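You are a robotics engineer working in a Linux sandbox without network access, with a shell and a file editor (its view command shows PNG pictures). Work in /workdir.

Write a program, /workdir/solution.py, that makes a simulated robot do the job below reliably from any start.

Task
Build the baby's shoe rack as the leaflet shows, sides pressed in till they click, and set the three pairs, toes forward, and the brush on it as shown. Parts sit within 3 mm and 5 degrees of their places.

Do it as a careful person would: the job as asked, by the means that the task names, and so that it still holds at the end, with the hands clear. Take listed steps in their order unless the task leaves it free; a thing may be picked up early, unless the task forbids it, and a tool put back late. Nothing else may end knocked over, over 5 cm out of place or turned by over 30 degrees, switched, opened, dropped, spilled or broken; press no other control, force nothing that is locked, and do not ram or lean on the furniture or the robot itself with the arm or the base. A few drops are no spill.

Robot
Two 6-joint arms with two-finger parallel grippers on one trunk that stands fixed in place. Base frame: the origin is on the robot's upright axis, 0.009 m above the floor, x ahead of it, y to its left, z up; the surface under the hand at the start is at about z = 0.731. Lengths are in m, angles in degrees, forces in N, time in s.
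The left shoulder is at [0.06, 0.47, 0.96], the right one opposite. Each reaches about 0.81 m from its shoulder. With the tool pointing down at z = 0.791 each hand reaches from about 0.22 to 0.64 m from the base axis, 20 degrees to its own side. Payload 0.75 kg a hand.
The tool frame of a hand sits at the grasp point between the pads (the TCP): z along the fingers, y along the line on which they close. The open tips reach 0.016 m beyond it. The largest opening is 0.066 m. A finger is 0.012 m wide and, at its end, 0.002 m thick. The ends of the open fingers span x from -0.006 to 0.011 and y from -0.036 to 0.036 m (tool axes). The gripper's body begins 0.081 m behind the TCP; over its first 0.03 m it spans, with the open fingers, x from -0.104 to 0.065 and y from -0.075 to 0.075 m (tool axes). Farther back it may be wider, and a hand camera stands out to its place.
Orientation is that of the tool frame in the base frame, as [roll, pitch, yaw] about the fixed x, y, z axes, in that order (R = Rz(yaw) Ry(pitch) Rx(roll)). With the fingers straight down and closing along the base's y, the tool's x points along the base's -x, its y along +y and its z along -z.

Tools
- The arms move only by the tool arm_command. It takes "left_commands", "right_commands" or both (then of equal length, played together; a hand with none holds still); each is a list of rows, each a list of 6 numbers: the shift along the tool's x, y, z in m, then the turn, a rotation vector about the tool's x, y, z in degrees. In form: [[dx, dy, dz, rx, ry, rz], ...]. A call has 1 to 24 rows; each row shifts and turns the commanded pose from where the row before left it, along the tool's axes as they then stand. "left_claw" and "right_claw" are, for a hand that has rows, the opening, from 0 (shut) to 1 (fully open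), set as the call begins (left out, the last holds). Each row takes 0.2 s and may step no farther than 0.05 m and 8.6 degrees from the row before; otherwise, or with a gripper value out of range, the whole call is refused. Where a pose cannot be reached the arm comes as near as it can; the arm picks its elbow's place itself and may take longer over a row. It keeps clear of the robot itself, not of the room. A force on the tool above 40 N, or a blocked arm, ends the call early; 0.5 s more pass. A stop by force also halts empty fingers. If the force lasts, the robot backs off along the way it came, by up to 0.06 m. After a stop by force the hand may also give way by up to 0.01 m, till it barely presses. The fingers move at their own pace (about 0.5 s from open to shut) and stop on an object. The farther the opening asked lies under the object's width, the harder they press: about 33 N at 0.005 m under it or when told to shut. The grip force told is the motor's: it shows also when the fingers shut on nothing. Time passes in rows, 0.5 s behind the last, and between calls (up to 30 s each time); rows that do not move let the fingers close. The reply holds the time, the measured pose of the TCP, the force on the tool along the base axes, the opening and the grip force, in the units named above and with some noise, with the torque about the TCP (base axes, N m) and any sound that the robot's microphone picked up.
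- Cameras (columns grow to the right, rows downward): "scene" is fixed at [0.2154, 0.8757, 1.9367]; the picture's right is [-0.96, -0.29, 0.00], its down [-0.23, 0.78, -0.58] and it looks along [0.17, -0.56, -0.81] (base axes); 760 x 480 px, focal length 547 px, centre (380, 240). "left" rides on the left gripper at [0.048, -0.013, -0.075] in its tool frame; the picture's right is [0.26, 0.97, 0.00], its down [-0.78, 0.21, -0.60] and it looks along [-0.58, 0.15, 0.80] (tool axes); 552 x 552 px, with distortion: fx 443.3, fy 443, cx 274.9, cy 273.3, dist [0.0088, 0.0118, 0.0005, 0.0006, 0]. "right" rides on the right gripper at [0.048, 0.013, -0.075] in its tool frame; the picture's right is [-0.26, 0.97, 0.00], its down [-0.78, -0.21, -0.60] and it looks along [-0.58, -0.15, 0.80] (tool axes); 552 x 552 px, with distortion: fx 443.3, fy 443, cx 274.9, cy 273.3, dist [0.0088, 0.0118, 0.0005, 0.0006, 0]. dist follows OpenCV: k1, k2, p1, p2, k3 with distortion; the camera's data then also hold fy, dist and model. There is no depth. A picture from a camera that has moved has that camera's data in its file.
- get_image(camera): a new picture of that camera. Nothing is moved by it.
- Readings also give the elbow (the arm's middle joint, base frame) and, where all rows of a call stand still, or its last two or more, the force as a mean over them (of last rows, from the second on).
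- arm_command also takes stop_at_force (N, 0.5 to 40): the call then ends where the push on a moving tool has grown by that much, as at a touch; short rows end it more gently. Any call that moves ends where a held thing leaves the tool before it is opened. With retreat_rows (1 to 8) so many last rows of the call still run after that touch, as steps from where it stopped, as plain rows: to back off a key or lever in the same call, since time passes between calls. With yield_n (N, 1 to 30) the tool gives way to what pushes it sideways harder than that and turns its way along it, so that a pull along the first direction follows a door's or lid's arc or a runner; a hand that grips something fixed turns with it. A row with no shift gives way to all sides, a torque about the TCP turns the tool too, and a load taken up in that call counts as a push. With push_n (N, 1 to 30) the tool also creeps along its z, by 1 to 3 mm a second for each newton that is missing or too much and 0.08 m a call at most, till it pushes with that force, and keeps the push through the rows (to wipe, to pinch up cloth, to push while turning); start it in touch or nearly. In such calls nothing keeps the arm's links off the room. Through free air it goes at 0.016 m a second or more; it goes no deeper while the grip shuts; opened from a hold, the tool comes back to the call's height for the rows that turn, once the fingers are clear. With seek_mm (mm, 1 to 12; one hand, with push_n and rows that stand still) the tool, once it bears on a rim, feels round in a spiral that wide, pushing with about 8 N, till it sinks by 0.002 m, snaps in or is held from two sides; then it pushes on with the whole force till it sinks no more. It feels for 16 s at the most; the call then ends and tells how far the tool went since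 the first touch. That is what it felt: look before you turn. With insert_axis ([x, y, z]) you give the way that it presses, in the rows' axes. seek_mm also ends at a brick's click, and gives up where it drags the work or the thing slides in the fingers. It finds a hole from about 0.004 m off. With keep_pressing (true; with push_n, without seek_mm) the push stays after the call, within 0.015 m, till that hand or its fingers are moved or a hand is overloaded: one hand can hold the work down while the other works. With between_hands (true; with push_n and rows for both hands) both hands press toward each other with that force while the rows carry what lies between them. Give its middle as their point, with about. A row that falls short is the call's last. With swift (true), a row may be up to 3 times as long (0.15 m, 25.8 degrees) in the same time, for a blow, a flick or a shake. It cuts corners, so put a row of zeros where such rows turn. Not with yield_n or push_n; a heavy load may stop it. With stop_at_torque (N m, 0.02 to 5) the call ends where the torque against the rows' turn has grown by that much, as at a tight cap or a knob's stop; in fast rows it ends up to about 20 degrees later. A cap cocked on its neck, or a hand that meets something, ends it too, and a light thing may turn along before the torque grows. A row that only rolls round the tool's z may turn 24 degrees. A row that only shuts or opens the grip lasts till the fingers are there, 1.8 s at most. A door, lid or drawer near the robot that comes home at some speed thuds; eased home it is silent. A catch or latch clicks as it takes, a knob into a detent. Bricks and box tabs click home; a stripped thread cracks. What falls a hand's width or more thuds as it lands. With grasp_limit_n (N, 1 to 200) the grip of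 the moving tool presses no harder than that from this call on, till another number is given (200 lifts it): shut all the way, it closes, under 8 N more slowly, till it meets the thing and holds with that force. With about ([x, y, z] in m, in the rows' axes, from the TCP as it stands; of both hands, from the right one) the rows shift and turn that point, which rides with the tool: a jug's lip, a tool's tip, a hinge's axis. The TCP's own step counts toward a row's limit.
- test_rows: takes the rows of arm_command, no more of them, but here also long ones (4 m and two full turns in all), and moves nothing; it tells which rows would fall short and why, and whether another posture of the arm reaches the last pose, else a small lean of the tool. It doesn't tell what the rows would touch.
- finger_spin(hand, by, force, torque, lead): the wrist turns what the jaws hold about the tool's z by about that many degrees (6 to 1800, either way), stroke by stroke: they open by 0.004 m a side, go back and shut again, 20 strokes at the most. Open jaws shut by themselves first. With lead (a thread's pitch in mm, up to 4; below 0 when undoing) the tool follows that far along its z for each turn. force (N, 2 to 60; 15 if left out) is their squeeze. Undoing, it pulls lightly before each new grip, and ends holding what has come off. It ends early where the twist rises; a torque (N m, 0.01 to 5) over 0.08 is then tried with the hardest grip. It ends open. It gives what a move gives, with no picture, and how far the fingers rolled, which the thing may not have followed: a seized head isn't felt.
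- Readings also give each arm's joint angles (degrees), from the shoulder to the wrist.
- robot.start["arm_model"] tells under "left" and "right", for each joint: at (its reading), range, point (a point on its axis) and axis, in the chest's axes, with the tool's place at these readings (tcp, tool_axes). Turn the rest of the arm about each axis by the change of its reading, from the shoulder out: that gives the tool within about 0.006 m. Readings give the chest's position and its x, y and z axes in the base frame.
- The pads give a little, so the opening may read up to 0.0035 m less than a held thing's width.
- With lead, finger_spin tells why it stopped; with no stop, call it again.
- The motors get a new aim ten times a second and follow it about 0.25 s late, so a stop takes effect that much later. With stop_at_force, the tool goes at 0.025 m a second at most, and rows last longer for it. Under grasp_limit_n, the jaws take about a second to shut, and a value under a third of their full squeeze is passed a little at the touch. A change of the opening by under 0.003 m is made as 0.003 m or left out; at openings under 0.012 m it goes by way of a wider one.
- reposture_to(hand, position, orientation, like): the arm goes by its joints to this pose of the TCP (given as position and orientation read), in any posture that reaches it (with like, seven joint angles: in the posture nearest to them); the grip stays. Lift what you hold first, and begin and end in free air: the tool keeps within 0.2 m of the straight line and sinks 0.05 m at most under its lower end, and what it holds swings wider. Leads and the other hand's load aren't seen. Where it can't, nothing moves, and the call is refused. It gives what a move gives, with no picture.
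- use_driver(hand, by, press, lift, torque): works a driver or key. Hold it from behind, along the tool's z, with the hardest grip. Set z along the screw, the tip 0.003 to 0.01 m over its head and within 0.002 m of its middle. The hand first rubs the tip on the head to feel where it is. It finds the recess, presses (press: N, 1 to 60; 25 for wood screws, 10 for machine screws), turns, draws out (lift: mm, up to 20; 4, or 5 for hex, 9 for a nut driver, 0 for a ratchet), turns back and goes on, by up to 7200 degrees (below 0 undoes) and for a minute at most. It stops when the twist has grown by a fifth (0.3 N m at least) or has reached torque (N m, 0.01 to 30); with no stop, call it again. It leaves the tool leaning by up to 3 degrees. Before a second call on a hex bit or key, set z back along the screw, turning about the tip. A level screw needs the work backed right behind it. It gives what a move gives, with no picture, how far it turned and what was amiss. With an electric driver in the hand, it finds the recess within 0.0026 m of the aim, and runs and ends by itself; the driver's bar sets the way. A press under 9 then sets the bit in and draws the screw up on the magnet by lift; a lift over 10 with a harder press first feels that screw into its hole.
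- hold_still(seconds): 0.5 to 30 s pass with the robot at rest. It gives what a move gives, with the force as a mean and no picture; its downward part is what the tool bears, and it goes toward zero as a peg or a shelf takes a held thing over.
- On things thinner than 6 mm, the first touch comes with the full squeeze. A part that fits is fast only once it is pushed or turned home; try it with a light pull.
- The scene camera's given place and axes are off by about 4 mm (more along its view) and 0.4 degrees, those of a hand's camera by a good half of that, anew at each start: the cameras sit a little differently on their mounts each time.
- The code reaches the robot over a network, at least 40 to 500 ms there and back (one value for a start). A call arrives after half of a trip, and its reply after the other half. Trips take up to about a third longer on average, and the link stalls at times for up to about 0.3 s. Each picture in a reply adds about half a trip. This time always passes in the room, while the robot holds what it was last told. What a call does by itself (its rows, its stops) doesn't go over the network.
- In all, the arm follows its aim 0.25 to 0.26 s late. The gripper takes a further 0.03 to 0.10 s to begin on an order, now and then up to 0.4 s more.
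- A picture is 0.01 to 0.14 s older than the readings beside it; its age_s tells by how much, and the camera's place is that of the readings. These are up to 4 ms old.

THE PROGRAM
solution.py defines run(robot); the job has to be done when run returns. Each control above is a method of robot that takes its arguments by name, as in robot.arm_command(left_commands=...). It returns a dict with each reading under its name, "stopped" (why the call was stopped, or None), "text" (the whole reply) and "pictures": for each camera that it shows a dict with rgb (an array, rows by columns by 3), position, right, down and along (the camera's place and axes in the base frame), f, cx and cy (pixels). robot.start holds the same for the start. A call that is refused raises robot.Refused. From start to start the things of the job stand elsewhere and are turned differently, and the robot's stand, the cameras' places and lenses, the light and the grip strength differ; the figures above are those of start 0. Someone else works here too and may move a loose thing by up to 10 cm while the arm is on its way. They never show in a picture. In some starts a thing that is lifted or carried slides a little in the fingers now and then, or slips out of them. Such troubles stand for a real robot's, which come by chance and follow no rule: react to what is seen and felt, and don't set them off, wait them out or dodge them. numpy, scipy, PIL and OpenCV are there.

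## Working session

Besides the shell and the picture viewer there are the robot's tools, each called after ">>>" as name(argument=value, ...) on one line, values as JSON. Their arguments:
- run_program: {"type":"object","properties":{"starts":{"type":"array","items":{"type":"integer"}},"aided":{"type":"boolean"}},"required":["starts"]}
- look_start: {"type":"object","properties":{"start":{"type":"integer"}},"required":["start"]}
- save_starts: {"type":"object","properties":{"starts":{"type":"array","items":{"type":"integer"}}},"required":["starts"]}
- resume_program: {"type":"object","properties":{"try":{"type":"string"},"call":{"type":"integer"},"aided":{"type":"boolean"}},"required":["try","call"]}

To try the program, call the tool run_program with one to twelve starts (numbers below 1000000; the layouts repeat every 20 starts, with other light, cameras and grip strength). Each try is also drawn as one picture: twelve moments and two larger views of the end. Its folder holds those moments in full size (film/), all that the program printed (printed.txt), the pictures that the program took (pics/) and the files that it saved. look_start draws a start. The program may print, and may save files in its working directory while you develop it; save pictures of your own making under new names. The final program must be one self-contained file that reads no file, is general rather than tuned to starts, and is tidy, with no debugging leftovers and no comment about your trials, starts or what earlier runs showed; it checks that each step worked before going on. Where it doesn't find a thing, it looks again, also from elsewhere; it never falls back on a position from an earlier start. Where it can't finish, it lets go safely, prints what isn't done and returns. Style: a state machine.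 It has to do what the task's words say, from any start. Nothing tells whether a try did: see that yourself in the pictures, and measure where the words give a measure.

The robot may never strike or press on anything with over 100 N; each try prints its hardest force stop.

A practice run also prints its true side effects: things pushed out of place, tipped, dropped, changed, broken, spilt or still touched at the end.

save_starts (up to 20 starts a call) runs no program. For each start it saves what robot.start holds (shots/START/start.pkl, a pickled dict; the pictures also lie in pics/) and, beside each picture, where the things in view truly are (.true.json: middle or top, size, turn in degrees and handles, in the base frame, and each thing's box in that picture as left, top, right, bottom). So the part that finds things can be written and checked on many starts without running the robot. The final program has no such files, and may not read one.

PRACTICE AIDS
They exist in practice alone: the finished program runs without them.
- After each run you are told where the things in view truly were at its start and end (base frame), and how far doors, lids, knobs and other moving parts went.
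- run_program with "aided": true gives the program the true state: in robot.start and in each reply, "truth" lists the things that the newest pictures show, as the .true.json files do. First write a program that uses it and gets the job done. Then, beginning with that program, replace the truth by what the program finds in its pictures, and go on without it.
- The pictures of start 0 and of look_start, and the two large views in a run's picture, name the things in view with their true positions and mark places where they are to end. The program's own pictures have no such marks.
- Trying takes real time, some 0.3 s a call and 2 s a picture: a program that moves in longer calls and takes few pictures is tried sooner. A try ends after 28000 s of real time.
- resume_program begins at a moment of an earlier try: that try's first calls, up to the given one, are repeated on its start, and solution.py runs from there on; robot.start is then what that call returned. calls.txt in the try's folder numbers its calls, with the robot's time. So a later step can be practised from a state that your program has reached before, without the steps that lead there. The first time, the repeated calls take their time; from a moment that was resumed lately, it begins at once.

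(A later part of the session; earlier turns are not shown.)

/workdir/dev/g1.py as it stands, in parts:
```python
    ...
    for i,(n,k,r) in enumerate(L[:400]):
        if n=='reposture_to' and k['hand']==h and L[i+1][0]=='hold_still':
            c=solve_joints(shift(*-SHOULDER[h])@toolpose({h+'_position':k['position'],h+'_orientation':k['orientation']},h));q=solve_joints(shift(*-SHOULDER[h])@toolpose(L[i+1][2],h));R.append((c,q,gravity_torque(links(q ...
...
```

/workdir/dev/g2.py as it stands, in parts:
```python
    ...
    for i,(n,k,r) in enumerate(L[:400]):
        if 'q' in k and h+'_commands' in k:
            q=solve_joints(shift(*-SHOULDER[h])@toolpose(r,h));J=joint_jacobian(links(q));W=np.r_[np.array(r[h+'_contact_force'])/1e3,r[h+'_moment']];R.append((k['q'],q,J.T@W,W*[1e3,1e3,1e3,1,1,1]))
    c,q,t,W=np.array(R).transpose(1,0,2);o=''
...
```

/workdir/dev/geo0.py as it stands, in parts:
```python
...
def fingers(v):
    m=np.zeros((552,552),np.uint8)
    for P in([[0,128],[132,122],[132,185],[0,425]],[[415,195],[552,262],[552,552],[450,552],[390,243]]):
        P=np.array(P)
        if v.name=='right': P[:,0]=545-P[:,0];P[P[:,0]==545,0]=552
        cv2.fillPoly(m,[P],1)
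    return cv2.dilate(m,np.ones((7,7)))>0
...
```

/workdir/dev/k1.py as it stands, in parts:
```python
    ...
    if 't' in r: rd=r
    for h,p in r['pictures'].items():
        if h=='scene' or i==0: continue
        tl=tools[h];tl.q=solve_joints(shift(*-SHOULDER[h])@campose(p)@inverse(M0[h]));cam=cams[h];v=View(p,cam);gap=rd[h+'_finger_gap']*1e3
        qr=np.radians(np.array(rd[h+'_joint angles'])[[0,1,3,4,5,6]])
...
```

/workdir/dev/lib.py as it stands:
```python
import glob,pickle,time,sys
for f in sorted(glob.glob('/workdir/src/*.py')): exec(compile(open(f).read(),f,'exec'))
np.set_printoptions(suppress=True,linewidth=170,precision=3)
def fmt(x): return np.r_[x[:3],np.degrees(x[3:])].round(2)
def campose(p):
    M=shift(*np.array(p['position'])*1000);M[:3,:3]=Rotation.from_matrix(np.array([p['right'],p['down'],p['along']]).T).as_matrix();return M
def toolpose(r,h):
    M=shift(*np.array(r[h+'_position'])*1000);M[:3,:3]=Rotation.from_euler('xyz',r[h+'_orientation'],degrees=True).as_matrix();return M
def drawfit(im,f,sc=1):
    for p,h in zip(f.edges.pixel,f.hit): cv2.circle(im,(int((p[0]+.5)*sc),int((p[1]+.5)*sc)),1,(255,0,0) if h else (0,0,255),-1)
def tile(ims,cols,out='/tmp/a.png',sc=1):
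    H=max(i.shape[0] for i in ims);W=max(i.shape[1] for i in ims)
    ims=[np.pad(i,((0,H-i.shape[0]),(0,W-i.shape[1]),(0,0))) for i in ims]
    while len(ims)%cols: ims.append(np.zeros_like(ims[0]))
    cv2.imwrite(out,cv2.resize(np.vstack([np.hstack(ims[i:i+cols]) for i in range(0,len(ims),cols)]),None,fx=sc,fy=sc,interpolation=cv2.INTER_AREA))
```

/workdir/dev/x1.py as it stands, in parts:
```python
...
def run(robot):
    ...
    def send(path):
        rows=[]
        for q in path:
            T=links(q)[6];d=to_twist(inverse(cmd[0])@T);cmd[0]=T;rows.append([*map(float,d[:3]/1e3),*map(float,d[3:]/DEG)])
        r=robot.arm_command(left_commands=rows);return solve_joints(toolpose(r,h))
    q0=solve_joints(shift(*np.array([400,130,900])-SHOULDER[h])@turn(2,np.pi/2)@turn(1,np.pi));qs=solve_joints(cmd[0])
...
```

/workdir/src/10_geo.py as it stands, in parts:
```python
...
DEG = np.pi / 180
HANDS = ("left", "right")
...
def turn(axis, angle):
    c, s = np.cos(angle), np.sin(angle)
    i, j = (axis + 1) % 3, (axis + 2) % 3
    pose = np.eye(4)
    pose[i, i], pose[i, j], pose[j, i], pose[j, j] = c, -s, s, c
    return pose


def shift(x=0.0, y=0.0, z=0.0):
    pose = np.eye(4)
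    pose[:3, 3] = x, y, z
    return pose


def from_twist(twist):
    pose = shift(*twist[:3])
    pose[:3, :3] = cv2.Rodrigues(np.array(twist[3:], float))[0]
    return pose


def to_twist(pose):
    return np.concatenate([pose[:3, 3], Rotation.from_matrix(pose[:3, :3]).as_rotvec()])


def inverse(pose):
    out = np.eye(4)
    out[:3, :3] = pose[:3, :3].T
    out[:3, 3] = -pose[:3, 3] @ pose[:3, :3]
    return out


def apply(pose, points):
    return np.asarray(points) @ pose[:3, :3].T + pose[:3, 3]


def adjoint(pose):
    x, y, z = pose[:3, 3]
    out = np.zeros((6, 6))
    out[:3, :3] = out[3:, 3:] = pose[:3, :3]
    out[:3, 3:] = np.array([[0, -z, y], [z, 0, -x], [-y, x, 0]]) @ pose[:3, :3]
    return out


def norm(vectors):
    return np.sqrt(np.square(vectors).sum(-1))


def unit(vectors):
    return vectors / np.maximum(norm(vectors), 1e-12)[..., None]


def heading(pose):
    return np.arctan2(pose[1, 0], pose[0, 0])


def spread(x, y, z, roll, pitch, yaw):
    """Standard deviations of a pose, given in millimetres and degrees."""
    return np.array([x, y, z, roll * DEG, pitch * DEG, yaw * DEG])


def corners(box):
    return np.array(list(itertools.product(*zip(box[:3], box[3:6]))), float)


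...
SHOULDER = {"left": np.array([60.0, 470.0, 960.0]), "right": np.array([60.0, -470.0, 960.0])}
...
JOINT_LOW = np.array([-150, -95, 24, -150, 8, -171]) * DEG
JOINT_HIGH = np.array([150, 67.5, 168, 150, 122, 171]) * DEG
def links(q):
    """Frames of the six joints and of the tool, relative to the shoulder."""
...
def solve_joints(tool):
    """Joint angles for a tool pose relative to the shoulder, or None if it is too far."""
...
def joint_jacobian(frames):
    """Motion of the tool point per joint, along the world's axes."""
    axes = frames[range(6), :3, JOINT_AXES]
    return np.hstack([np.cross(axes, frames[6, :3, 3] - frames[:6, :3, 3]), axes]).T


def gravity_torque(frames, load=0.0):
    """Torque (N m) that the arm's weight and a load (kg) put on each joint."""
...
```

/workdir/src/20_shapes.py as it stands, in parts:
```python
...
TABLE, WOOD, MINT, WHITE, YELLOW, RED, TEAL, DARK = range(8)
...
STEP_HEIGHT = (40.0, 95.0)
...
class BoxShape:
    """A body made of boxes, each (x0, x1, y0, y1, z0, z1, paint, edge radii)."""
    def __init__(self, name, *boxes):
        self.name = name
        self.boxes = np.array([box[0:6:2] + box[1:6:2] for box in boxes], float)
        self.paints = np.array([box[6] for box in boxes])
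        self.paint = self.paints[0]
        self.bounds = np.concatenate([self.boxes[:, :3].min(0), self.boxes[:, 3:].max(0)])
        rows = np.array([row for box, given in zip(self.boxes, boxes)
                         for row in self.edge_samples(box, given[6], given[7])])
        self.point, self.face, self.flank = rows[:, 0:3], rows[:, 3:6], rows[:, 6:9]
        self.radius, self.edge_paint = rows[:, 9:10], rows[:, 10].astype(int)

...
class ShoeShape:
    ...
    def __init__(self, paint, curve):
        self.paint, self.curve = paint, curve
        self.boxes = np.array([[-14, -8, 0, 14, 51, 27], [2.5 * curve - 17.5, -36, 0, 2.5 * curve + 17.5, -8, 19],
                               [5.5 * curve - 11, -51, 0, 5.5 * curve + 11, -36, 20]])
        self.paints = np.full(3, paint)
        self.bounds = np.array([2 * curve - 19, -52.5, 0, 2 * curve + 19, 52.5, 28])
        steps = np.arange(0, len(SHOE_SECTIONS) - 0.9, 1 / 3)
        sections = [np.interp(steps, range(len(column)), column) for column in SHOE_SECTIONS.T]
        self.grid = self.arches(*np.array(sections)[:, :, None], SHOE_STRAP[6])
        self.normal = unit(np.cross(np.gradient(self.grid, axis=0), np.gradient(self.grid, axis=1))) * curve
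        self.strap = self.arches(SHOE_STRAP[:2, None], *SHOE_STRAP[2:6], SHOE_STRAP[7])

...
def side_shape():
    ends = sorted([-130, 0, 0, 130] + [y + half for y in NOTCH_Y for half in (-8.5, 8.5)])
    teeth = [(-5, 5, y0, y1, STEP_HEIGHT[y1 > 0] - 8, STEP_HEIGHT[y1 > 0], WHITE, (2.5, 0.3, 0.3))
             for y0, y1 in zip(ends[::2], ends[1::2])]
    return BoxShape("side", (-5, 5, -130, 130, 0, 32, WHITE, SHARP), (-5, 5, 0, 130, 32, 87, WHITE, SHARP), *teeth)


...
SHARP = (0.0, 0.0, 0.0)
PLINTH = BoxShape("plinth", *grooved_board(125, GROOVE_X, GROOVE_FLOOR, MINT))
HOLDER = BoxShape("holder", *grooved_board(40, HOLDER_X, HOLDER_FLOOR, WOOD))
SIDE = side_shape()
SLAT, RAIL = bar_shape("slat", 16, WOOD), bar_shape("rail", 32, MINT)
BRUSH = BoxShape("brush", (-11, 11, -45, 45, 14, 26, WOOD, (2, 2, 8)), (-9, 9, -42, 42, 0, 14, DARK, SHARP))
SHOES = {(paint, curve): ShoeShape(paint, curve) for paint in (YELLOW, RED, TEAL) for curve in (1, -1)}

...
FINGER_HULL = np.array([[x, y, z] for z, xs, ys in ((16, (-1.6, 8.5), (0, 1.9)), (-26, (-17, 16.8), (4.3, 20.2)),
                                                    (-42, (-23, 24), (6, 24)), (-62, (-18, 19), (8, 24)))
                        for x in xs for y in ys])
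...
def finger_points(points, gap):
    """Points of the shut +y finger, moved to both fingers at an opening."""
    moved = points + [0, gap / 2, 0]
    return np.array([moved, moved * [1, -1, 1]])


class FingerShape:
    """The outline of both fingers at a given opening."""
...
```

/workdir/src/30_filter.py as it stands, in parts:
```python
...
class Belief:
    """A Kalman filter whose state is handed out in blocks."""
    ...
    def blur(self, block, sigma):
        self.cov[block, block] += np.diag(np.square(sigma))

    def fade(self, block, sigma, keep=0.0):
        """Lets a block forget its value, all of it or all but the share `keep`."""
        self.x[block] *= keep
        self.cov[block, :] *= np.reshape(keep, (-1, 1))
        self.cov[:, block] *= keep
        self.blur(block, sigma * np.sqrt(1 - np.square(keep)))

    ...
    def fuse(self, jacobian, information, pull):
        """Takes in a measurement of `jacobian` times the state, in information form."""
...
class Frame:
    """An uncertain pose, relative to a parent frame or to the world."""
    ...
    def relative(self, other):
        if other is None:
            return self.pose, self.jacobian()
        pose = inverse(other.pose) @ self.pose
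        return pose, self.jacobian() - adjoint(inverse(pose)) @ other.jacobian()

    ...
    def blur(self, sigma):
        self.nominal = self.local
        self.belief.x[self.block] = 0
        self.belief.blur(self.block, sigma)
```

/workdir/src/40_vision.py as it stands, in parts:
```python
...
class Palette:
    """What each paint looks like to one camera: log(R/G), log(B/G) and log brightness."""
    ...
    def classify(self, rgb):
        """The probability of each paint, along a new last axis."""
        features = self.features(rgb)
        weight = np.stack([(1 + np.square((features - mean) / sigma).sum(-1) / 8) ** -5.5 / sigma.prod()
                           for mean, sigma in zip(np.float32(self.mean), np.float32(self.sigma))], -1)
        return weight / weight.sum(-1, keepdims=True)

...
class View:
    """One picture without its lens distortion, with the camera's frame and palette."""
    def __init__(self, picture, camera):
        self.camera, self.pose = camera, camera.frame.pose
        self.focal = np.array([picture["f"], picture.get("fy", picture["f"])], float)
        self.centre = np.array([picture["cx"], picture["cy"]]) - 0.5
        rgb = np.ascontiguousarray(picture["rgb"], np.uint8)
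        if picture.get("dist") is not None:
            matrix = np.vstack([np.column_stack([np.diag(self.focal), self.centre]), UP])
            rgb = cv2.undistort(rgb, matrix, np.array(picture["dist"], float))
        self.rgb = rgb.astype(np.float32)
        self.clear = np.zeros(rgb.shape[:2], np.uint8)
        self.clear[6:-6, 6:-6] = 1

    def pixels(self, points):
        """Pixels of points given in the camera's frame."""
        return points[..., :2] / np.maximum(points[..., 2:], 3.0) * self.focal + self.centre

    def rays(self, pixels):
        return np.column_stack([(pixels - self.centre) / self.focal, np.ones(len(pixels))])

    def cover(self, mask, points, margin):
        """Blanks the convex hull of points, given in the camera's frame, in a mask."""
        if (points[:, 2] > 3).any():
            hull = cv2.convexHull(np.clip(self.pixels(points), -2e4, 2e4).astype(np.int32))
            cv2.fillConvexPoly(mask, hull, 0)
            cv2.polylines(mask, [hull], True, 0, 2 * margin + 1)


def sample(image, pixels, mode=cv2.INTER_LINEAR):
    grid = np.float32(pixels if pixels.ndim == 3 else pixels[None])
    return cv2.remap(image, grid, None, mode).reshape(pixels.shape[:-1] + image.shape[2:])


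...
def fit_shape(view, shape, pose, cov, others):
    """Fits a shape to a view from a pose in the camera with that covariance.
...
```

```bash
cd /workdir/src; df -h /workdir | tail -1
cat > 50_arm.py <<'E'


# -------------------------------------------------------------------- arms

JOINT_OFFSET = np.array([1.5, 0.6, 0.6, 3.5, 2.2, 3.5]) * DEG
JOINT_SLACK = np.array([0.02, 0.02, 0.02, 0.05, 0.05, 0.05]) * DEG
FRICTION = np.array([0.24, 0.58, 0.48, 0.16, 0.13, 0.25]) * DEG
SAG = np.array([0.0, 0.147, 0.172, 0.8, 0.6, 4.0]) * DEG
COMPLIANCE = np.array([1.3, 0.22, 0.25, 1.5, 1.2, 4.0]) * DEG
OPEN = 66.0

# Spheres (x, y, z, radius) round the gripper's body and its cameras, in the tool frame.
GRIPPER = np.array([*[(0, y, -95, 18) for y in (-62, -40, -15, 15, 40, 62)], (0, 0, -125, 42),
                    (0, 0, -165, 36), (0, 0, -200, 40), (50, -10, -84, 17), (50, 10, -84, 17),
                    (-78, 0, -112, 33), (-45, 0, -125, 22)], float)
FINGER_SKIN = np.vstack([np.linspace(FINGER_HULL[i], FINGER_HULL[i + 4], 11 if i < 4 else 3, endpoint=False)
                         for i in range(12)])


class Trouble(Exception):
    """A step did not work out."""


class Tool(Frame):
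    """Where a hand truly is, given its joint readings and the estimated errors of its arm."""

    def __init__(self, belief, base, hand):
        self.belief = belief
        self.shoulder = Frame(belief, base, shift(*SHOULDER[hand]), spread(3, 3, 2, 0.3, 0.3, 0.1))
        self.offset, self.slack = belief.add(JOINT_OFFSET), belief.add(JOINT_SLACK)
        self.q = np.zeros(6)

    @property
    def error(self):
        return self.belief.x[self.offset] + self.belief.x[self.slack]

    def frames(self, q):
        return self.shoulder.pose @ links(q + self.error)

    @property
    def pose(self):
        return self.frames(self.q)[6]

    def jacobian(self):
        frames = links(self.q + self.error)
        out = adjoint(inverse(frames[6])) @ self.shoulder.jacobian()
        out[:, self.offset] = out[:, self.slack] = np.kron(np.eye(2), frames[6, :3, :3].T) @ joint_jacobian(frames)
        return out

    def solver(self, leeway=0.0):
        """A function that gives the joint readings for a true pose, or None if out of range."""
        to_shoulder, error = inverse(self.shoulder.pose), self.error
        low, high = JOINT_LOW - 4 * leeway, JOINT_HIGH + leeway

        def solve(pose):
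            q = solve_joints(to_shoulder @ pose)
            return q - error if q is not None and ((low < q - error) & (q - error < high)).all() else None
        return solve


def read_pose(reply, hand):
    pose = shift(*1000 * np.array(reply[hand + "_position"]))
    pose[:3, :3] = Rotation.from_euler("xyz", reply[hand + "_orientation"], degrees=True).as_matrix()
    return pose


def picture_pose(picture):
    pose = shift(*1000 * np.array(picture["position"]))
    pose[:3, :3] = Rotation.from_matrix(np.transpose([picture[k] for k in ("right", "down", "along")])).as_matrix()
    return pose


class Arm:
    """Drives one arm by its joints, making up for their sag and friction."""

    def __init__(self, room, hand):
        self.room, self.hand = room, hand
        self.sign = 1 if hand == "left" else -1
        self.tool = Tool(room.belief, room.base, hand)
        self.fingers = Frame(room.belief, self.tool, np.eye(4), spread(0.15, 0.15, 0.2, 0.3, 0.3, 0.3))
        start = room.robot.start
        self.mount = inverse(read_pose(start, hand)) @ picture_pose(start["pictures"][hand])
        frame = Frame(room.belief, self.tool, self.mount, spread(2.5, 2.5, 3, 0.3, 0.3, 0.3))
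        self.camera = Record(name=hand, frame=frame, palette=Palette(), arm=self, shots=0)
        self.rest = np.array([-10 * self.sign, -25, 112, 0, 85, 0]) * DEG
        self.held = None
        self.bias, self.way = np.zeros(6), np.zeros(6)
        self.read(start)
        self.target = self.aim = self.tool.q

    def read(self, reply):
        self.note_pose(read_pose(reply, self.hand))
        self.gap = 1000 * reply[self.hand + "_finger_gap"]
        self.force = np.array(reply.get(self.hand + "_mean force", reply[self.hand + "_contact_force"]))

    def note_pose(self, pose):
        q = solve_joints(shift(*-SHOULDER[self.hand]) @ pose)
        if q is not None:
            self.tool.q = q

    def reposture(self, q):
        """Goes to joint angles by the robot's own planner, which leaves the aim exactly known."""
        pose = shift(*SHOULDER[self.hand]) @ links(q)[6]
        like = np.insert(q * [-self.sign, 1, 1, -self.sign, 1, -self.sign], 2, 0) / DEG
        self.room.call("reposture_to", hand=self.hand, position=(pose[:3, 3] / 1000).tolist(), like=like.tolist(),
                       orientation=Rotation.from_matrix(pose[:3, :3]).as_euler("xyz", degrees=True).tolist())
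        self.target = self.aim = q

    def send(self, aims, gap):
        """Plays a list of aims, one row each, or several where they lie far apart."""
        path = [self.aim]
        for aim in aims:
            poses = [links(q)[6] for q in np.linspace(path[-1], aim, 5)]
            steps = np.array([to_twist(inverse(a) @ b) for a, b in zip(poses, poses[1:])])
            count = int(4 * max(norm(steps[:, :3]).max() / 44, norm(steps[:, 3:]).max() / (7.8 * DEG))) + 1
            path += list(np.linspace(path[-1], aim, count + 1)[1:])
        poses = [links(q)[6] for q in path]
        rows = [(to_twist(inverse(a) @ b) / spread(1000, 1000, 1000, 1, 1, 1)).tolist()
                for a, b in zip(poses, poses[1:])]
        claw = {} if gap is None else {self.hand + "_claw": float(np.clip(gap / OPEN, 0, 1))}
        for first in range(0, len(rows), 24):
            reply = self.room.call("arm_command", **{self.hand + "_commands": rows[first:first + 24]}, **claw)
            if reply["stopped"] or "out of reach" in reply["text"]:
                self.target = self.aim = self.tool.q
                self.room.unsynced.add(self)
                raise Trouble(f"the {self.hand} arm was stopped: {reply['stopped'] or 'out of reach'}")
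        self.aim = path[-1]

    def follow(self, path, gap=None, push=0.0, pause=1):
        """Takes the joint readings along a path; `push` is a downward force, one or one a point."""
        aims = []
        for q, force in zip(path, np.broadcast_to(push, len(path))):
            self.way = np.clip(self.way + (q - self.target) / (0.08 * DEG), -1, 1)
            frames = links(q + self.tool.error)
            load = MASS[self.held.shape.name] if self.held else 0.0
            aims.append(q + self.bias + FRICTION * self.way - SAG * gravity_torque(frames, load)
                        - COMPLIANCE * joint_jacobian(frames)[2] * force / 1000)
            self.target = q
        self.send(aims + aims[-1:] * pause, gap)

    def grip(self, gap, pause=3):
        self.send([self.aim] * pause, gap)

    def joints(self, pose):
        q = self.tool.solver(1.5 * DEG)(pose)
        if q is None:
            raise Trouble(f"the {self.hand} arm can't reach")
        return q

    def line(self, goal, step):
        """Joint readings along the straight line from the last target to a pose."""
        start = self.tool.frames(self.target)[6]
        twist = to_twist(inverse(start) @ goal)
        count = int(max(norm(twist[:3]), 150 * norm(twist[3:])) / step) + 1
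        return [self.joints(start @ from_twist(twist * share)) for share in np.arange(1, count + 1) / count]

    def glide(self, goal, step=8.0, **options):
        self.follow(self.line(goal, step), **options)

    def learn(self, rate):
        """In free air: puts a share of what the joints fell short by into the later aims."""
        self.bias = np.clip(self.bias + rate * (self.target - self.tool.q), -1.2 * DEG, 1.2 * DEG)

    def home_in(self, goal, points, tolerance, tries=6):
        """Comes down on a pose until the tool's `points` lie level with their places.

        Each joint makes a run-up from the same side every time, so its friction repeats.
        """
        q = self.joints(goal)
        back = self.joints(shift(z=10) @ goal) - q
        back = np.where(back < 0, -1, 1) * np.maximum(np.abs(back), 0.55 * DEG)
        for attempt in range(tries):
            self.follow([q + share * back for share in (1, 1, 1, 0.65, 0.35, 0.12, 0)], pause=2)
            miss = apply(self.tool.pose, points) - apply(goal, points)
            if norm(miss * [1, 1, 0.4]).max() < tolerance * (1 + 0.2 * attempt):
                break
            self.learn(max(0.45, 1 / (attempt + 1)))
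        return miss

    def spheres(self, q):
        """Centres and radii of spheres round the gripper's body and the arm."""
        frames = self.tool.frames(q)
        shoulder, elbow, wrist = frames[1:4, :3, 3]
        limbs = np.vstack([np.linspace(wrist, elbow, 8)[1:], np.linspace(elbow, shoulder, 6)[1:]])
        return np.vstack([apply(frames[6], GRIPPER[:, :3]), limbs]), np.r_[GRIPPER[:, 3], [36] * 6, [55] * 6]


MASS = {"side": 0.12, "slat": 0.04, "rail": 0.08, "shoe": 0.03, "brush": 0.03}
E
python3 - <<'E'
p='/workdir/src/20_shapes.py';s=open(p).read()
s=s.replace('''        rows = np.array([row for box''','''        self.solids = self.bounds[None]
        rows = np.array([row for box''')
s=s.replace("        self.paints = np.full(3, paint)\n","        self.solids, self.paints = self.boxes, np.full(3, paint)\n")
s=s.replace('''    return BoxShape("side", (-5, 5, -130, 130, 0, 32, WHITE, SHARP), (-5, 5, 0, 130, 32, 87, WHITE, SHARP), *teeth)
''','''    shape = BoxShape("side", (-5, 5, -130, 130, 0, 32, WHITE, SHARP), (-5, 5, 0, 130, 32, 87, WHITE, SHARP), *teeth)
    shape.solids = np.array([[-5, -130, 0, 5, 0, STEP_HEIGHT[0]], [-5, 0, 0, 5, 130, STEP_HEIGHT[1]]])
    return shape
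''')
s=s.replace("SHOES = {","LEAFLET = BoxShape(\"leaflet\", (-205, 205, 0, 2, 0, 290, WHITE, SHARP))\nSHOES = {")
open(p,'w').write(s)
E
cat > 60_room.py <<'E'


# -------------------------------------------------------------------- room

LYING = spread(1, 1, 0.01, 0.001, 0.001, 1)
PLATFORM = np.array([[-500.0, -640.0, 700.0, 165.0, 640.0, 832.0]])
TABLE_TOP = np.array([[-2000.0, -2000.0, -300.0, 2000.0, 2000.0, 0.0]])
MAP_CELL = 3.0
MAP = np.stack(np.meshgrid(np.arange(130, 880, MAP_CELL), np.arange(-690, 720, MAP_CELL)), -1)


def scatter(shape, cov):
    """The largest standard deviation of any of a shape's corners along any axis."""
    motion = np.vstack([adjoint(shift(*-corner))[:3] for corner in corners(shape.bounds)])
    return np.sqrt(((motion @ cov) * motion).sum(1).max())


def skin(shape):
    """Points along the edges of a shape's solids."""
    return np.vstack([np.linspace(a, b, int(norm(a - b) / 14) + 2) for box in shape.solids
                      for a, b in itertools.combinations(corners(box), 2) if (a != b).sum() == 1])


class Obstacles:
    """Boxes in the world, given as (boxes, pose) pairs, and distances to them."""

    def __init__(self, bodies):
        frames = np.array([inverse(pose @ shift(*(box[:3] + box[3:]) / 2)) for boxes, pose in bodies for box in boxes])
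        self.axes, self.origin = frames[:, :3, :3], frames[:, :3, 3:]
        self.half = np.array([(box[3:] - box[:3]) / 2 for boxes, _ in bodies for box in boxes])[:, :, None]

    def distance(self, points):
        excess = np.abs(self.axes @ points.T + self.origin) - self.half
        return (np.sqrt(np.square(np.maximum(excess, 0)).sum(1)) + np.minimum(excess.max(1), 0)).min(0)


class Part(Frame):
    """A thing on the table; `known` tells whether its pose can be trusted."""

    def __init__(self, belief, shape):
        super().__init__(belief, None, np.eye(4), np.zeros(6))
        self.shape, self.known, self.slot = shape, False, None

    def settle(self, parent, local, sigma):
        self.put(parent, local, sigma)
        self.known = True

    def scatter(self, other=None):
        jacobian = self.relative(other)[1]
        return scatter(self.shape, jacobian @ self.belief.cov @ jacobian.T)


class Room:
    """The robot and all that is known about the things round it."""

    def __init__(self, robot):
        self.robot, self.belief = robot, Belief()
        self.base = Frame(self.belief, None, shift(z=-740), spread(0, 0, 10, 0, 0, 0))
        self.arms = [Arm(self, hand) for hand in HANDS]
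        frame = Frame(self.belief, self.base, picture_pose(robot.start["pictures"]["scene"]),
                      spread(4, 4, 8, 0.4, 0.4, 0.4))
        self.scene = Record(name="scene", frame=frame, palette=Palette(), arm=None, shots=0)
        shapes = [PLINTH, HOLDER, LEAFLET, SIDE, SIDE, *[SLAT] * 6, RAIL, RAIL, *SHOES.values(), BRUSH]
        self.parts = [Part(self.belief, shape) for shape in shapes]
        self.plinth, self.holder, self.leaflet = self.parts[:3]
        self.unsynced, self.clicks = set(), 0
        self.random = np.random.default_rng(0)

    def call(self, control, **arguments):
        reply = getattr(self.robot, control)(**arguments)
        self.clicks += "click" in reply["text"].lower()
        for arm in self.arms:
            arm.read(reply)
        return reply

    def other(self, arm):
        return self.arms[arm is self.arms[0]]

    def obstacles(self, without=()):
        return Obstacles([(TABLE_TOP, np.eye(4)), (PLATFORM, self.base.pose)]
                         + [(part.shape.solids, part.pose) for part in self.parts
                            if part.known and part not in without])

    def bodies(self, view, without=None):
        to_camera = inverse(view.pose)
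        return [(part.shape, to_camera @ part.pose) for part in self.parts if part.known and part is not without]

    def hide_robot(self, view):
        """Blanks what the arms may cover in a view."""
        to_camera = inverse(view.pose)
        for arm in self.arms:
            own = arm is view.camera.arm
            for finger in finger_points(FINGER_HULL, arm.gap):
                view.cover(view.clear, apply(to_camera @ arm.tool.pose, finger), 4 if own else 2)
            if not own:
                centres, radii = arm.spheres(arm.tool.q)
                for centre, radius in zip(apply(to_camera, centres), radii):
                    if centre[2] > radius:
                        view.cover(view.clear, centre + radius * BALL, 1)
        if view.camera is self.scene:
            view.cover(view.clear, apply(to_camera @ self.base.pose, corners(PLATFORM[0])), 1)

    def shoot(self, camera):
        """Takes a picture; a hand's camera is checked against its fingers."""
        picture = self.robot.get_image(camera=camera.name)["pictures"][camera.name]
        arm = camera.arm
        if arm:
            arm.note_pose(picture_pose(picture) @ inverse(arm.mount))
            self.belief.fade(arm.tool.slack, JOINT_SLACK, 0.5)
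        view = View(picture, camera)
        camera.shots, camera.view = camera.shots + 1, view
        if arm and camera.shots <= 8 and arm.gap > 30:
            pose, jacobian = arm.fingers.relative(camera.frame)
            fit = fit_shape(view, FingerShape(arm.gap), pose, jacobian @ self.belief.cov @ jacobian.T, [])
            if fit and fit.share > 0.6:
                self.belief.fuse(jacobian, fit.information, fit.pull)
        view.pose = camera.frame.pose
        self.hide_robot(view)
        return view

    def match(self, view, part, widen=None):
        """Fits a part to a view and takes the result in if it is convincing.

        With `widen`, the part is allowed to have moved by that much.
        """
        pose, jacobian = part.relative(view.camera.frame)
        if not view.shows(apply(pose, corners(part.shape.bounds))):
            return None
        cov = jacobian @ self.belief.cov @ jacobian.T + (0 if widen is None else np.diag(np.square(widen)))
        fit = fit_shape(view, part.shape, pose, cov, self.bodies(view, part))
        if fit:
            needed = np.interp(scatter(part.shape, cov), [1.5, 4, 12, 30], [6, 14, 26, 45])
            fit.good = fit.share > 0.62 and fit.count * fit.share > needed and fit.surprise < 5
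            fit.absent = fit.share < 0.5 and fit.count > 25
            if fit.good:
                if widen is not None:
                    part.blur(widen)
                self.belief.fuse(jacobian, fit.information, fit.pull)
                view.pose = view.camera.frame.pose
                view.learn_colours(fit)
        return fit

    def observe(self, camera):
        """Takes a picture and brings all that it shows up to date."""
        view = self.shoot(camera)
        view.fits = {}
        for part in sorted(self.parts, key=lambda p: (p is not self.plinth, p.known and p.scatter(camera.frame))):
            if part.known and part is not self.leaflet:
                loose = part.parent is None and part is not self.plinth
                fit = self.match(view, part, LYING * [0.3, 0.3, 1, 1, 1, 0.2] if loose else None)
                if fit and not fit.good and fit.count > 25 and part.parent is None:
                    fit = self.match(view, part, LYING * [5, 5, 1, 1, 1, 2])
                view.fits[part] = fit
        return view

    def paint_map(self, views, paint, height):
        """For each cell of a level plane: how much it looks like a paint, and whether it was seen."""
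        total, weights = np.zeros(MAP.shape[:2], np.float32), np.zeros(MAP.shape[:2], np.float32)
        plane = np.dstack([MAP, np.full(MAP.shape[:2], height)])
        for view in views:
            mask = view.clear.copy()
            for shape, pose in self.bodies(view):
                for box in shape.solids:
                    view.cover(mask, apply(pose, corners(box)), 0)
            points = apply(inverse(view.pose), plane)
            pixels = view.pixels(points)
            weight = sample(mask, pixels, cv2.INTER_NEAREST) * (points[..., 2] > 50) * (300 / norm(points)) ** 4
            total += weight * sample(view.chance(paint), pixels)
            weights += weight
        return total / np.maximum(weights, 1e-9), np.float32(weights > 0)

    def candidates(self, views, shape, rest, count):
        """Poses at which a shape, resting in the pose `rest` but anywhere, fits the colours best."""
        box = apply(rest, corners(shape.bounds))
        half, middle = np.ptp(box, axis=0)[:2] / 2, box.mean(0)
        shoe = shape.name == "shoe"
        paint, seen = self.paint_map(views, shape.paint, box[:, 2].max() - (9 if shoe else 3))
        span = MAP_CELL * np.arange(-int(norm(half) / MAP_CELL) - 7, int(norm(half) / MAP_CELL) + 8)
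        offsets = np.stack(np.meshgrid(span, span), -1)
        yaws = np.arange(0, 180, 4 if half.max() > 80 else 10) * DEG
        scores = []
        for yaw in yaws:
            excess = np.abs(offsets @ turn(2, yaw)[:2, :2]) - half
            inside = excess.max(2) < (-3 if shoe else 0)
            kernel = 2.0 * inside / inside.sum()
            for axis in (0, 1):
                rim = (excess[..., axis] > 5) & (excess[..., axis] < 16) & (excess[..., 1 - axis] < 0)
                kernel -= 0.7 * rim / rim.sum()
            scores.append(cv2.filter2D(paint - 0.25 * seen, -1, np.float32(kernel), borderType=cv2.BORDER_CONSTANT))
        best, which = np.max(scores, 0), np.argmax(scores, 0)
        poses = []
        while len(poses) < count and best.max() > 0.55:
            cell = np.unravel_index(best.argmax(), best.shape)
            spot = shift(*MAP[cell]) @ turn(2, yaws[which[cell]])
            best[(np.abs((MAP - MAP[cell]) @ spot[:2, :2]) < half * 0.7 + 6).all(2)] = 0
            poses.append([spot @ turn(2, flip) @ shift(*-middle[:2]) @ rest for flip in (0, np.pi)])
        return poses

    def appraise(self, views, shape, pose, sigma):
        """Fits a supposed part to the views that show it best, and rates the outcome."""
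        cov, rating = np.diag(np.square(sigma)), np.zeros(3)
        middle = apply(pose, corners(shape.bounds).mean(0))
        views = [view for view in views if view.shows(apply(inverse(view.pose) @ pose, corners(shape.bounds)))]

        def worth(view):
            pixels = view.pixels(apply(inverse(view.pose) @ pose, skin(shape)))
            return sample(view.clear, pixels, cv2.INTER_NEAREST).mean() ** 2 / norm(view.pose[:3, 3] - middle)

        for view in sorted(views, key=worth, reverse=True)[:3]:
            fit = fit_shape(view, shape, inverse(view.pose) @ pose, cov, self.bodies(view))
            if fit:
                rating += fit.count * np.array([1, fit.share, fit.quality])
                if fit.share < 0.4 and fit.count > 25:
                    break
                pose = pose @ from_twist(fit.twist)
                cov = np.linalg.solve(np.eye(6) + cov @ fit.information, cov) + np.diag(np.square(0.4 * LYING))
        count = max(rating[0], 1e-6)
        return Record(shape=shape, pose=pose, share=rating[1] / count, quality=rating[2] / count,
                      good=rating[1] > max(0.66 * count, 25), sigma=np.sqrt(np.diag(cov)))

    def discover(self, views, parts, rests=(np.eye(4),), sigma=LYING * [5, 5, 1, 1, 1, 3]):
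        """Looks in the views for unknown parts that are all of one kind."""
        shape = parts[0].shape
        variants = [SHOES[shape.paint, curve] for curve in (1, -1)] if shape.name == "shoe" else [shape]
        turns = 2 if shape.name in ("shoe", "plinth", "side") else 1
        finds = [max((self.appraise(views, variant, pose, sigma) for variant in variants for pose in pair[:turns]),
                     key=lambda find: find.quality)
                 for rest in rests for pair in self.candidates(views, shape, rest, 2 * len(parts) + 2)]
        parts = list(parts)
        for find in sorted(finds, key=lambda find: -find.quality):
            core = apply(find.pose, (skin(shape) + corners(shape.bounds).mean(0)) / 2)
            if parts and find.good and self.obstacles().distance(core).min() > 0:
                part = parts.pop()
                part.shape = find.shape
                part.settle(None, find.pose, np.hypot(find.sigma, 1.5 * LYING))


BALL = unit(np.array([point for point in itertools.product((-1, 0, 1), repeat=3) if any(point)], float)) * 1.05
E
python3 - <<'E'
p='/workdir/src/40_vision.py';s=open(p).read()
s=s.replace('''        self.clear[6:-6, 6:-6] = 1
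''','''        self.clear[6:-6, 6:-6] = 1
        self.chances = None

    def chance(self, paint):
        """For each pixel, the probability that it shows a paint."""
        if self.chances is None:
            self.chances = np.uint8(255 * self.camera.palette.classify(cv2.blur(self.rgb, (2, 2))))
        return np.float32(self.chances[..., paint]) / 255

    def shows(self, points):
        pixels = self.pixels(points)
        return points[:, 2].max() > 30 and (pixels.max(0) > 0).all() and (pixels.min(0) < self.clear.shape[::-1]).all()

    def learn_colours(self, fit):
        edges = fit.edges
        inside, outside = (sample(self.rgb, edges.pixel + step * edges.normal) for step in (-3, 9))
        for paint in set(edges.paint) - {DARK}:
            self.camera.palette.learn(paint, inside[fit.hit & (edges.paint == paint)])
        self.camera.palette.learn(TABLE, outside[fit.hit & (edges.beyond == TABLE)])
''')
open(p,'w').write(s)
E
cd ../dev; cat > d1.py <<'E'
from lib import *
class Fake:
    def __init__(s,st): s.start=st
    def get_image(s,camera): return s.start
ims=[]
for n in range(20):
    st=pickle.load(open(f'/workdir/shots/{n}/start.pkl','rb'));import json;tr=json.load(open(f'/workdir/shots/{n}/pics/000_scene.true.json'))['things']
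    print(n,[np.array(st[h+'_joint angles']).round().astype(int) for h in HANDS],[st[h+'_position'][2] for h in HANDS])
E
python3 d1.py
cat > d2.py <<'E'
from lib import *
import lib
run='006_start2'
VS,tr=pickle.load(open(f'v_{run}.pkl','rb'));L=pickle.load(open(f'/workdir/runs/{run}/log.pkl','rb'))
R=Room(Record(start=L[0][2]));vs=[]
for i,h,p,pose,clear in VS[:26]+VS[53:79]:
    v=View(p,Record(frame=Record(pose=pose),palette=Palette()));v.clear=clear;vs.append(v)
t=time.time()
for k,g in itertools.groupby([p for p in R.parts if p.shape not in(SIDE,LEAFLET)],lambda p:(p.shape.name,p.shape.paint)):
    R.discover(vs[8:16]+vs[34:44],list(g))
    if k[0]=='holder':
        for p,x in zip(R.parts[3:5],(-24,24)):
            f=max((R.appraise(vs[34:],SIDE,R.holder.pose@shift(x,0,5)@turn(2,a),spread(1,1,1,.3,2,.5)) for a in(0,np.pi)),key=lambda f:f.quality);print(f.share,f.quality,fmt(to_twist(inverse(R.holder.pose)@f.pose)));p.settle(None,f.pose,f.sigma)
print(time.time()-t)
for p in R.parts:
    if p.known:
        c=apply(p.pose,corners(p.shape.bounds).mean(0));b=min(tr,key=lambda t:norm(np.array(t['centre'][:2])*1e3-c[:2]));print(p.shape.name,c[:2]-np.array(b['centre'][:2])*1e3,round(heading(p.pose)/DEG-b['yaw'],1),end='; ')
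pickle.dump([(p.shape.name,p.pose) for p in R.parts if p.known],open('p2.pkl','wb'))
E
python3 d2.py
```

```text
/dev/vda        252G  2.6G   79G   4% /
0 [array([ 21,   0,   0, 101,   0,  81,  21]), array([47, 32,  0, 63,  0, 87, 46])] [1.0045, 0.9602]
1 [array([40,  6,  0, 82,  0, 93, 40]), array([ 62,  27,   0,  51,   0, 103,  62])] [1.0599, 1.06]
2 [array([51, 10,  0, 80,  0, 91, 50]), array([51, 14,  0, 82,  0, 86, 51])] [1.0424, 1.0074]
3 [array([52, 16,  0, 76,  0, 88, 52]), array([42, 14,  0, 86,  0, 81, 42])] [1.0163, 0.9846]
4 [array([41, 10,  0, 90,  0, 81, 41]), array([60, 16,  0, 69,  0, 96, 60])] [0.9921, 1.0588]
5 [array([28,  6,  0, 82,  0, 93, 28]), array([ 62,  25,   0,  55,   0, 101,  61])] [1.0635, 1.054]
6 [array([42, 12,  0, 84,  0, 85, 41]), array([60, 15,  0, 67,  0, 99, 60])] [1.0061, 1.0764]
7 [array([60, 11,  0, 72,  0, 99, 60]), array([52, 18,  0, 76,  0, 88, 52])] [1.0843, 1.0083]
8 [array([ 61,  20,   0,  62,   0, 100,  60]), array([41, 11,  0, 83,  0, 87, 41])] [1.0685, 1.0239]
9 [array([42, 13,  0, 86,  0, 83, 42]), array([ 62,  25,   0,  53,   0, 104,  61])] [0.9965, 1.0717]
10 [array([41, 10,  0, 88,  0, 83, 41]), array([62, 25,  0, 59,  0, 97, 62])] [1.0021, 1.0373]
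11 [array([42, 13,  0, 84,  0, 84, 42]), array([53, 24,  0, 63,  0, 95, 53])] [1.0018, 1.0302]
12 [array([31, 12,  0, 86,  0, 84, 31]), array([61, 22,  0, 62,  0, 98, 61])] [1.0033, 1.0481]
13 [array([60, 12,  0, 71,  0, 98, 60]), array([52, 17,  0, 73,  0, 92, 52])] [1.0766, 1.033]
14 [array([25,  8,  0, 94,  0, 79, 25]), array([56, 33,  0, 59,  0, 90, 55])] [0.9848, 0.9706]
15 [array([26, 11,  0, 92,  0, 79, 25]), array([ 64,  38,   0,  39,   0, 105,  63])] [0.9813, 1.0309]
16 [array([43, 16,  0, 83,  0, 82, 42]), array([53, 20,  0, 75,  0, 86, 52])] [0.982, 0.9925]
17 [array([31, 15,  0, 82,  0, 84, 31]), array([ 55,  34,   0,  46,   0, 102,  55])] [0.9975, 1.0334]
18 [array([42, 12,  0, 82,  0, 87, 42]), array([-36,   2,   0,  94,   0,  86, -36])] [1.02, 1.026]
19 [array([50,  6,  0, 80,  0, 95, 50]), array([52, 20,  0, 76,  0, 85, 52])] [1.0732, 0.9913]
0.0 0.0 [-24.   0.   5.   0.   0.   0.]
0.0 0.0 [24.  0.  5.  0.  0.  0.]
5.6371750831604
plinth [-0.392 -0.293] 0.1; side [-328.  196.] -96.0; side [-280.  196.] -96.0; slat [0.262 0.544] 179.9; slat [-0.685  0.46 ] -0.1; slat [-0.179 -0.338] 180.5; slat [ 0.348 -0.343] 180.0; slat [-0.433  0.5  ] 180.4; slat [ 0.204 -0.29 ] 179.9; rail [0.454 0.475] 179.8; rail [ 0.378 -0.358] 180.2; shoe [-0.33   0.821] -180.4; shoe [-0.202  0.155] -180.4; shoe [ 0.689 -0.183] -181.9; shoe [0.287 1.36 ] -178.2; shoe [ 1.651 -0.007] -180.8; brush [-0.366  0.288] 0.2; 
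```

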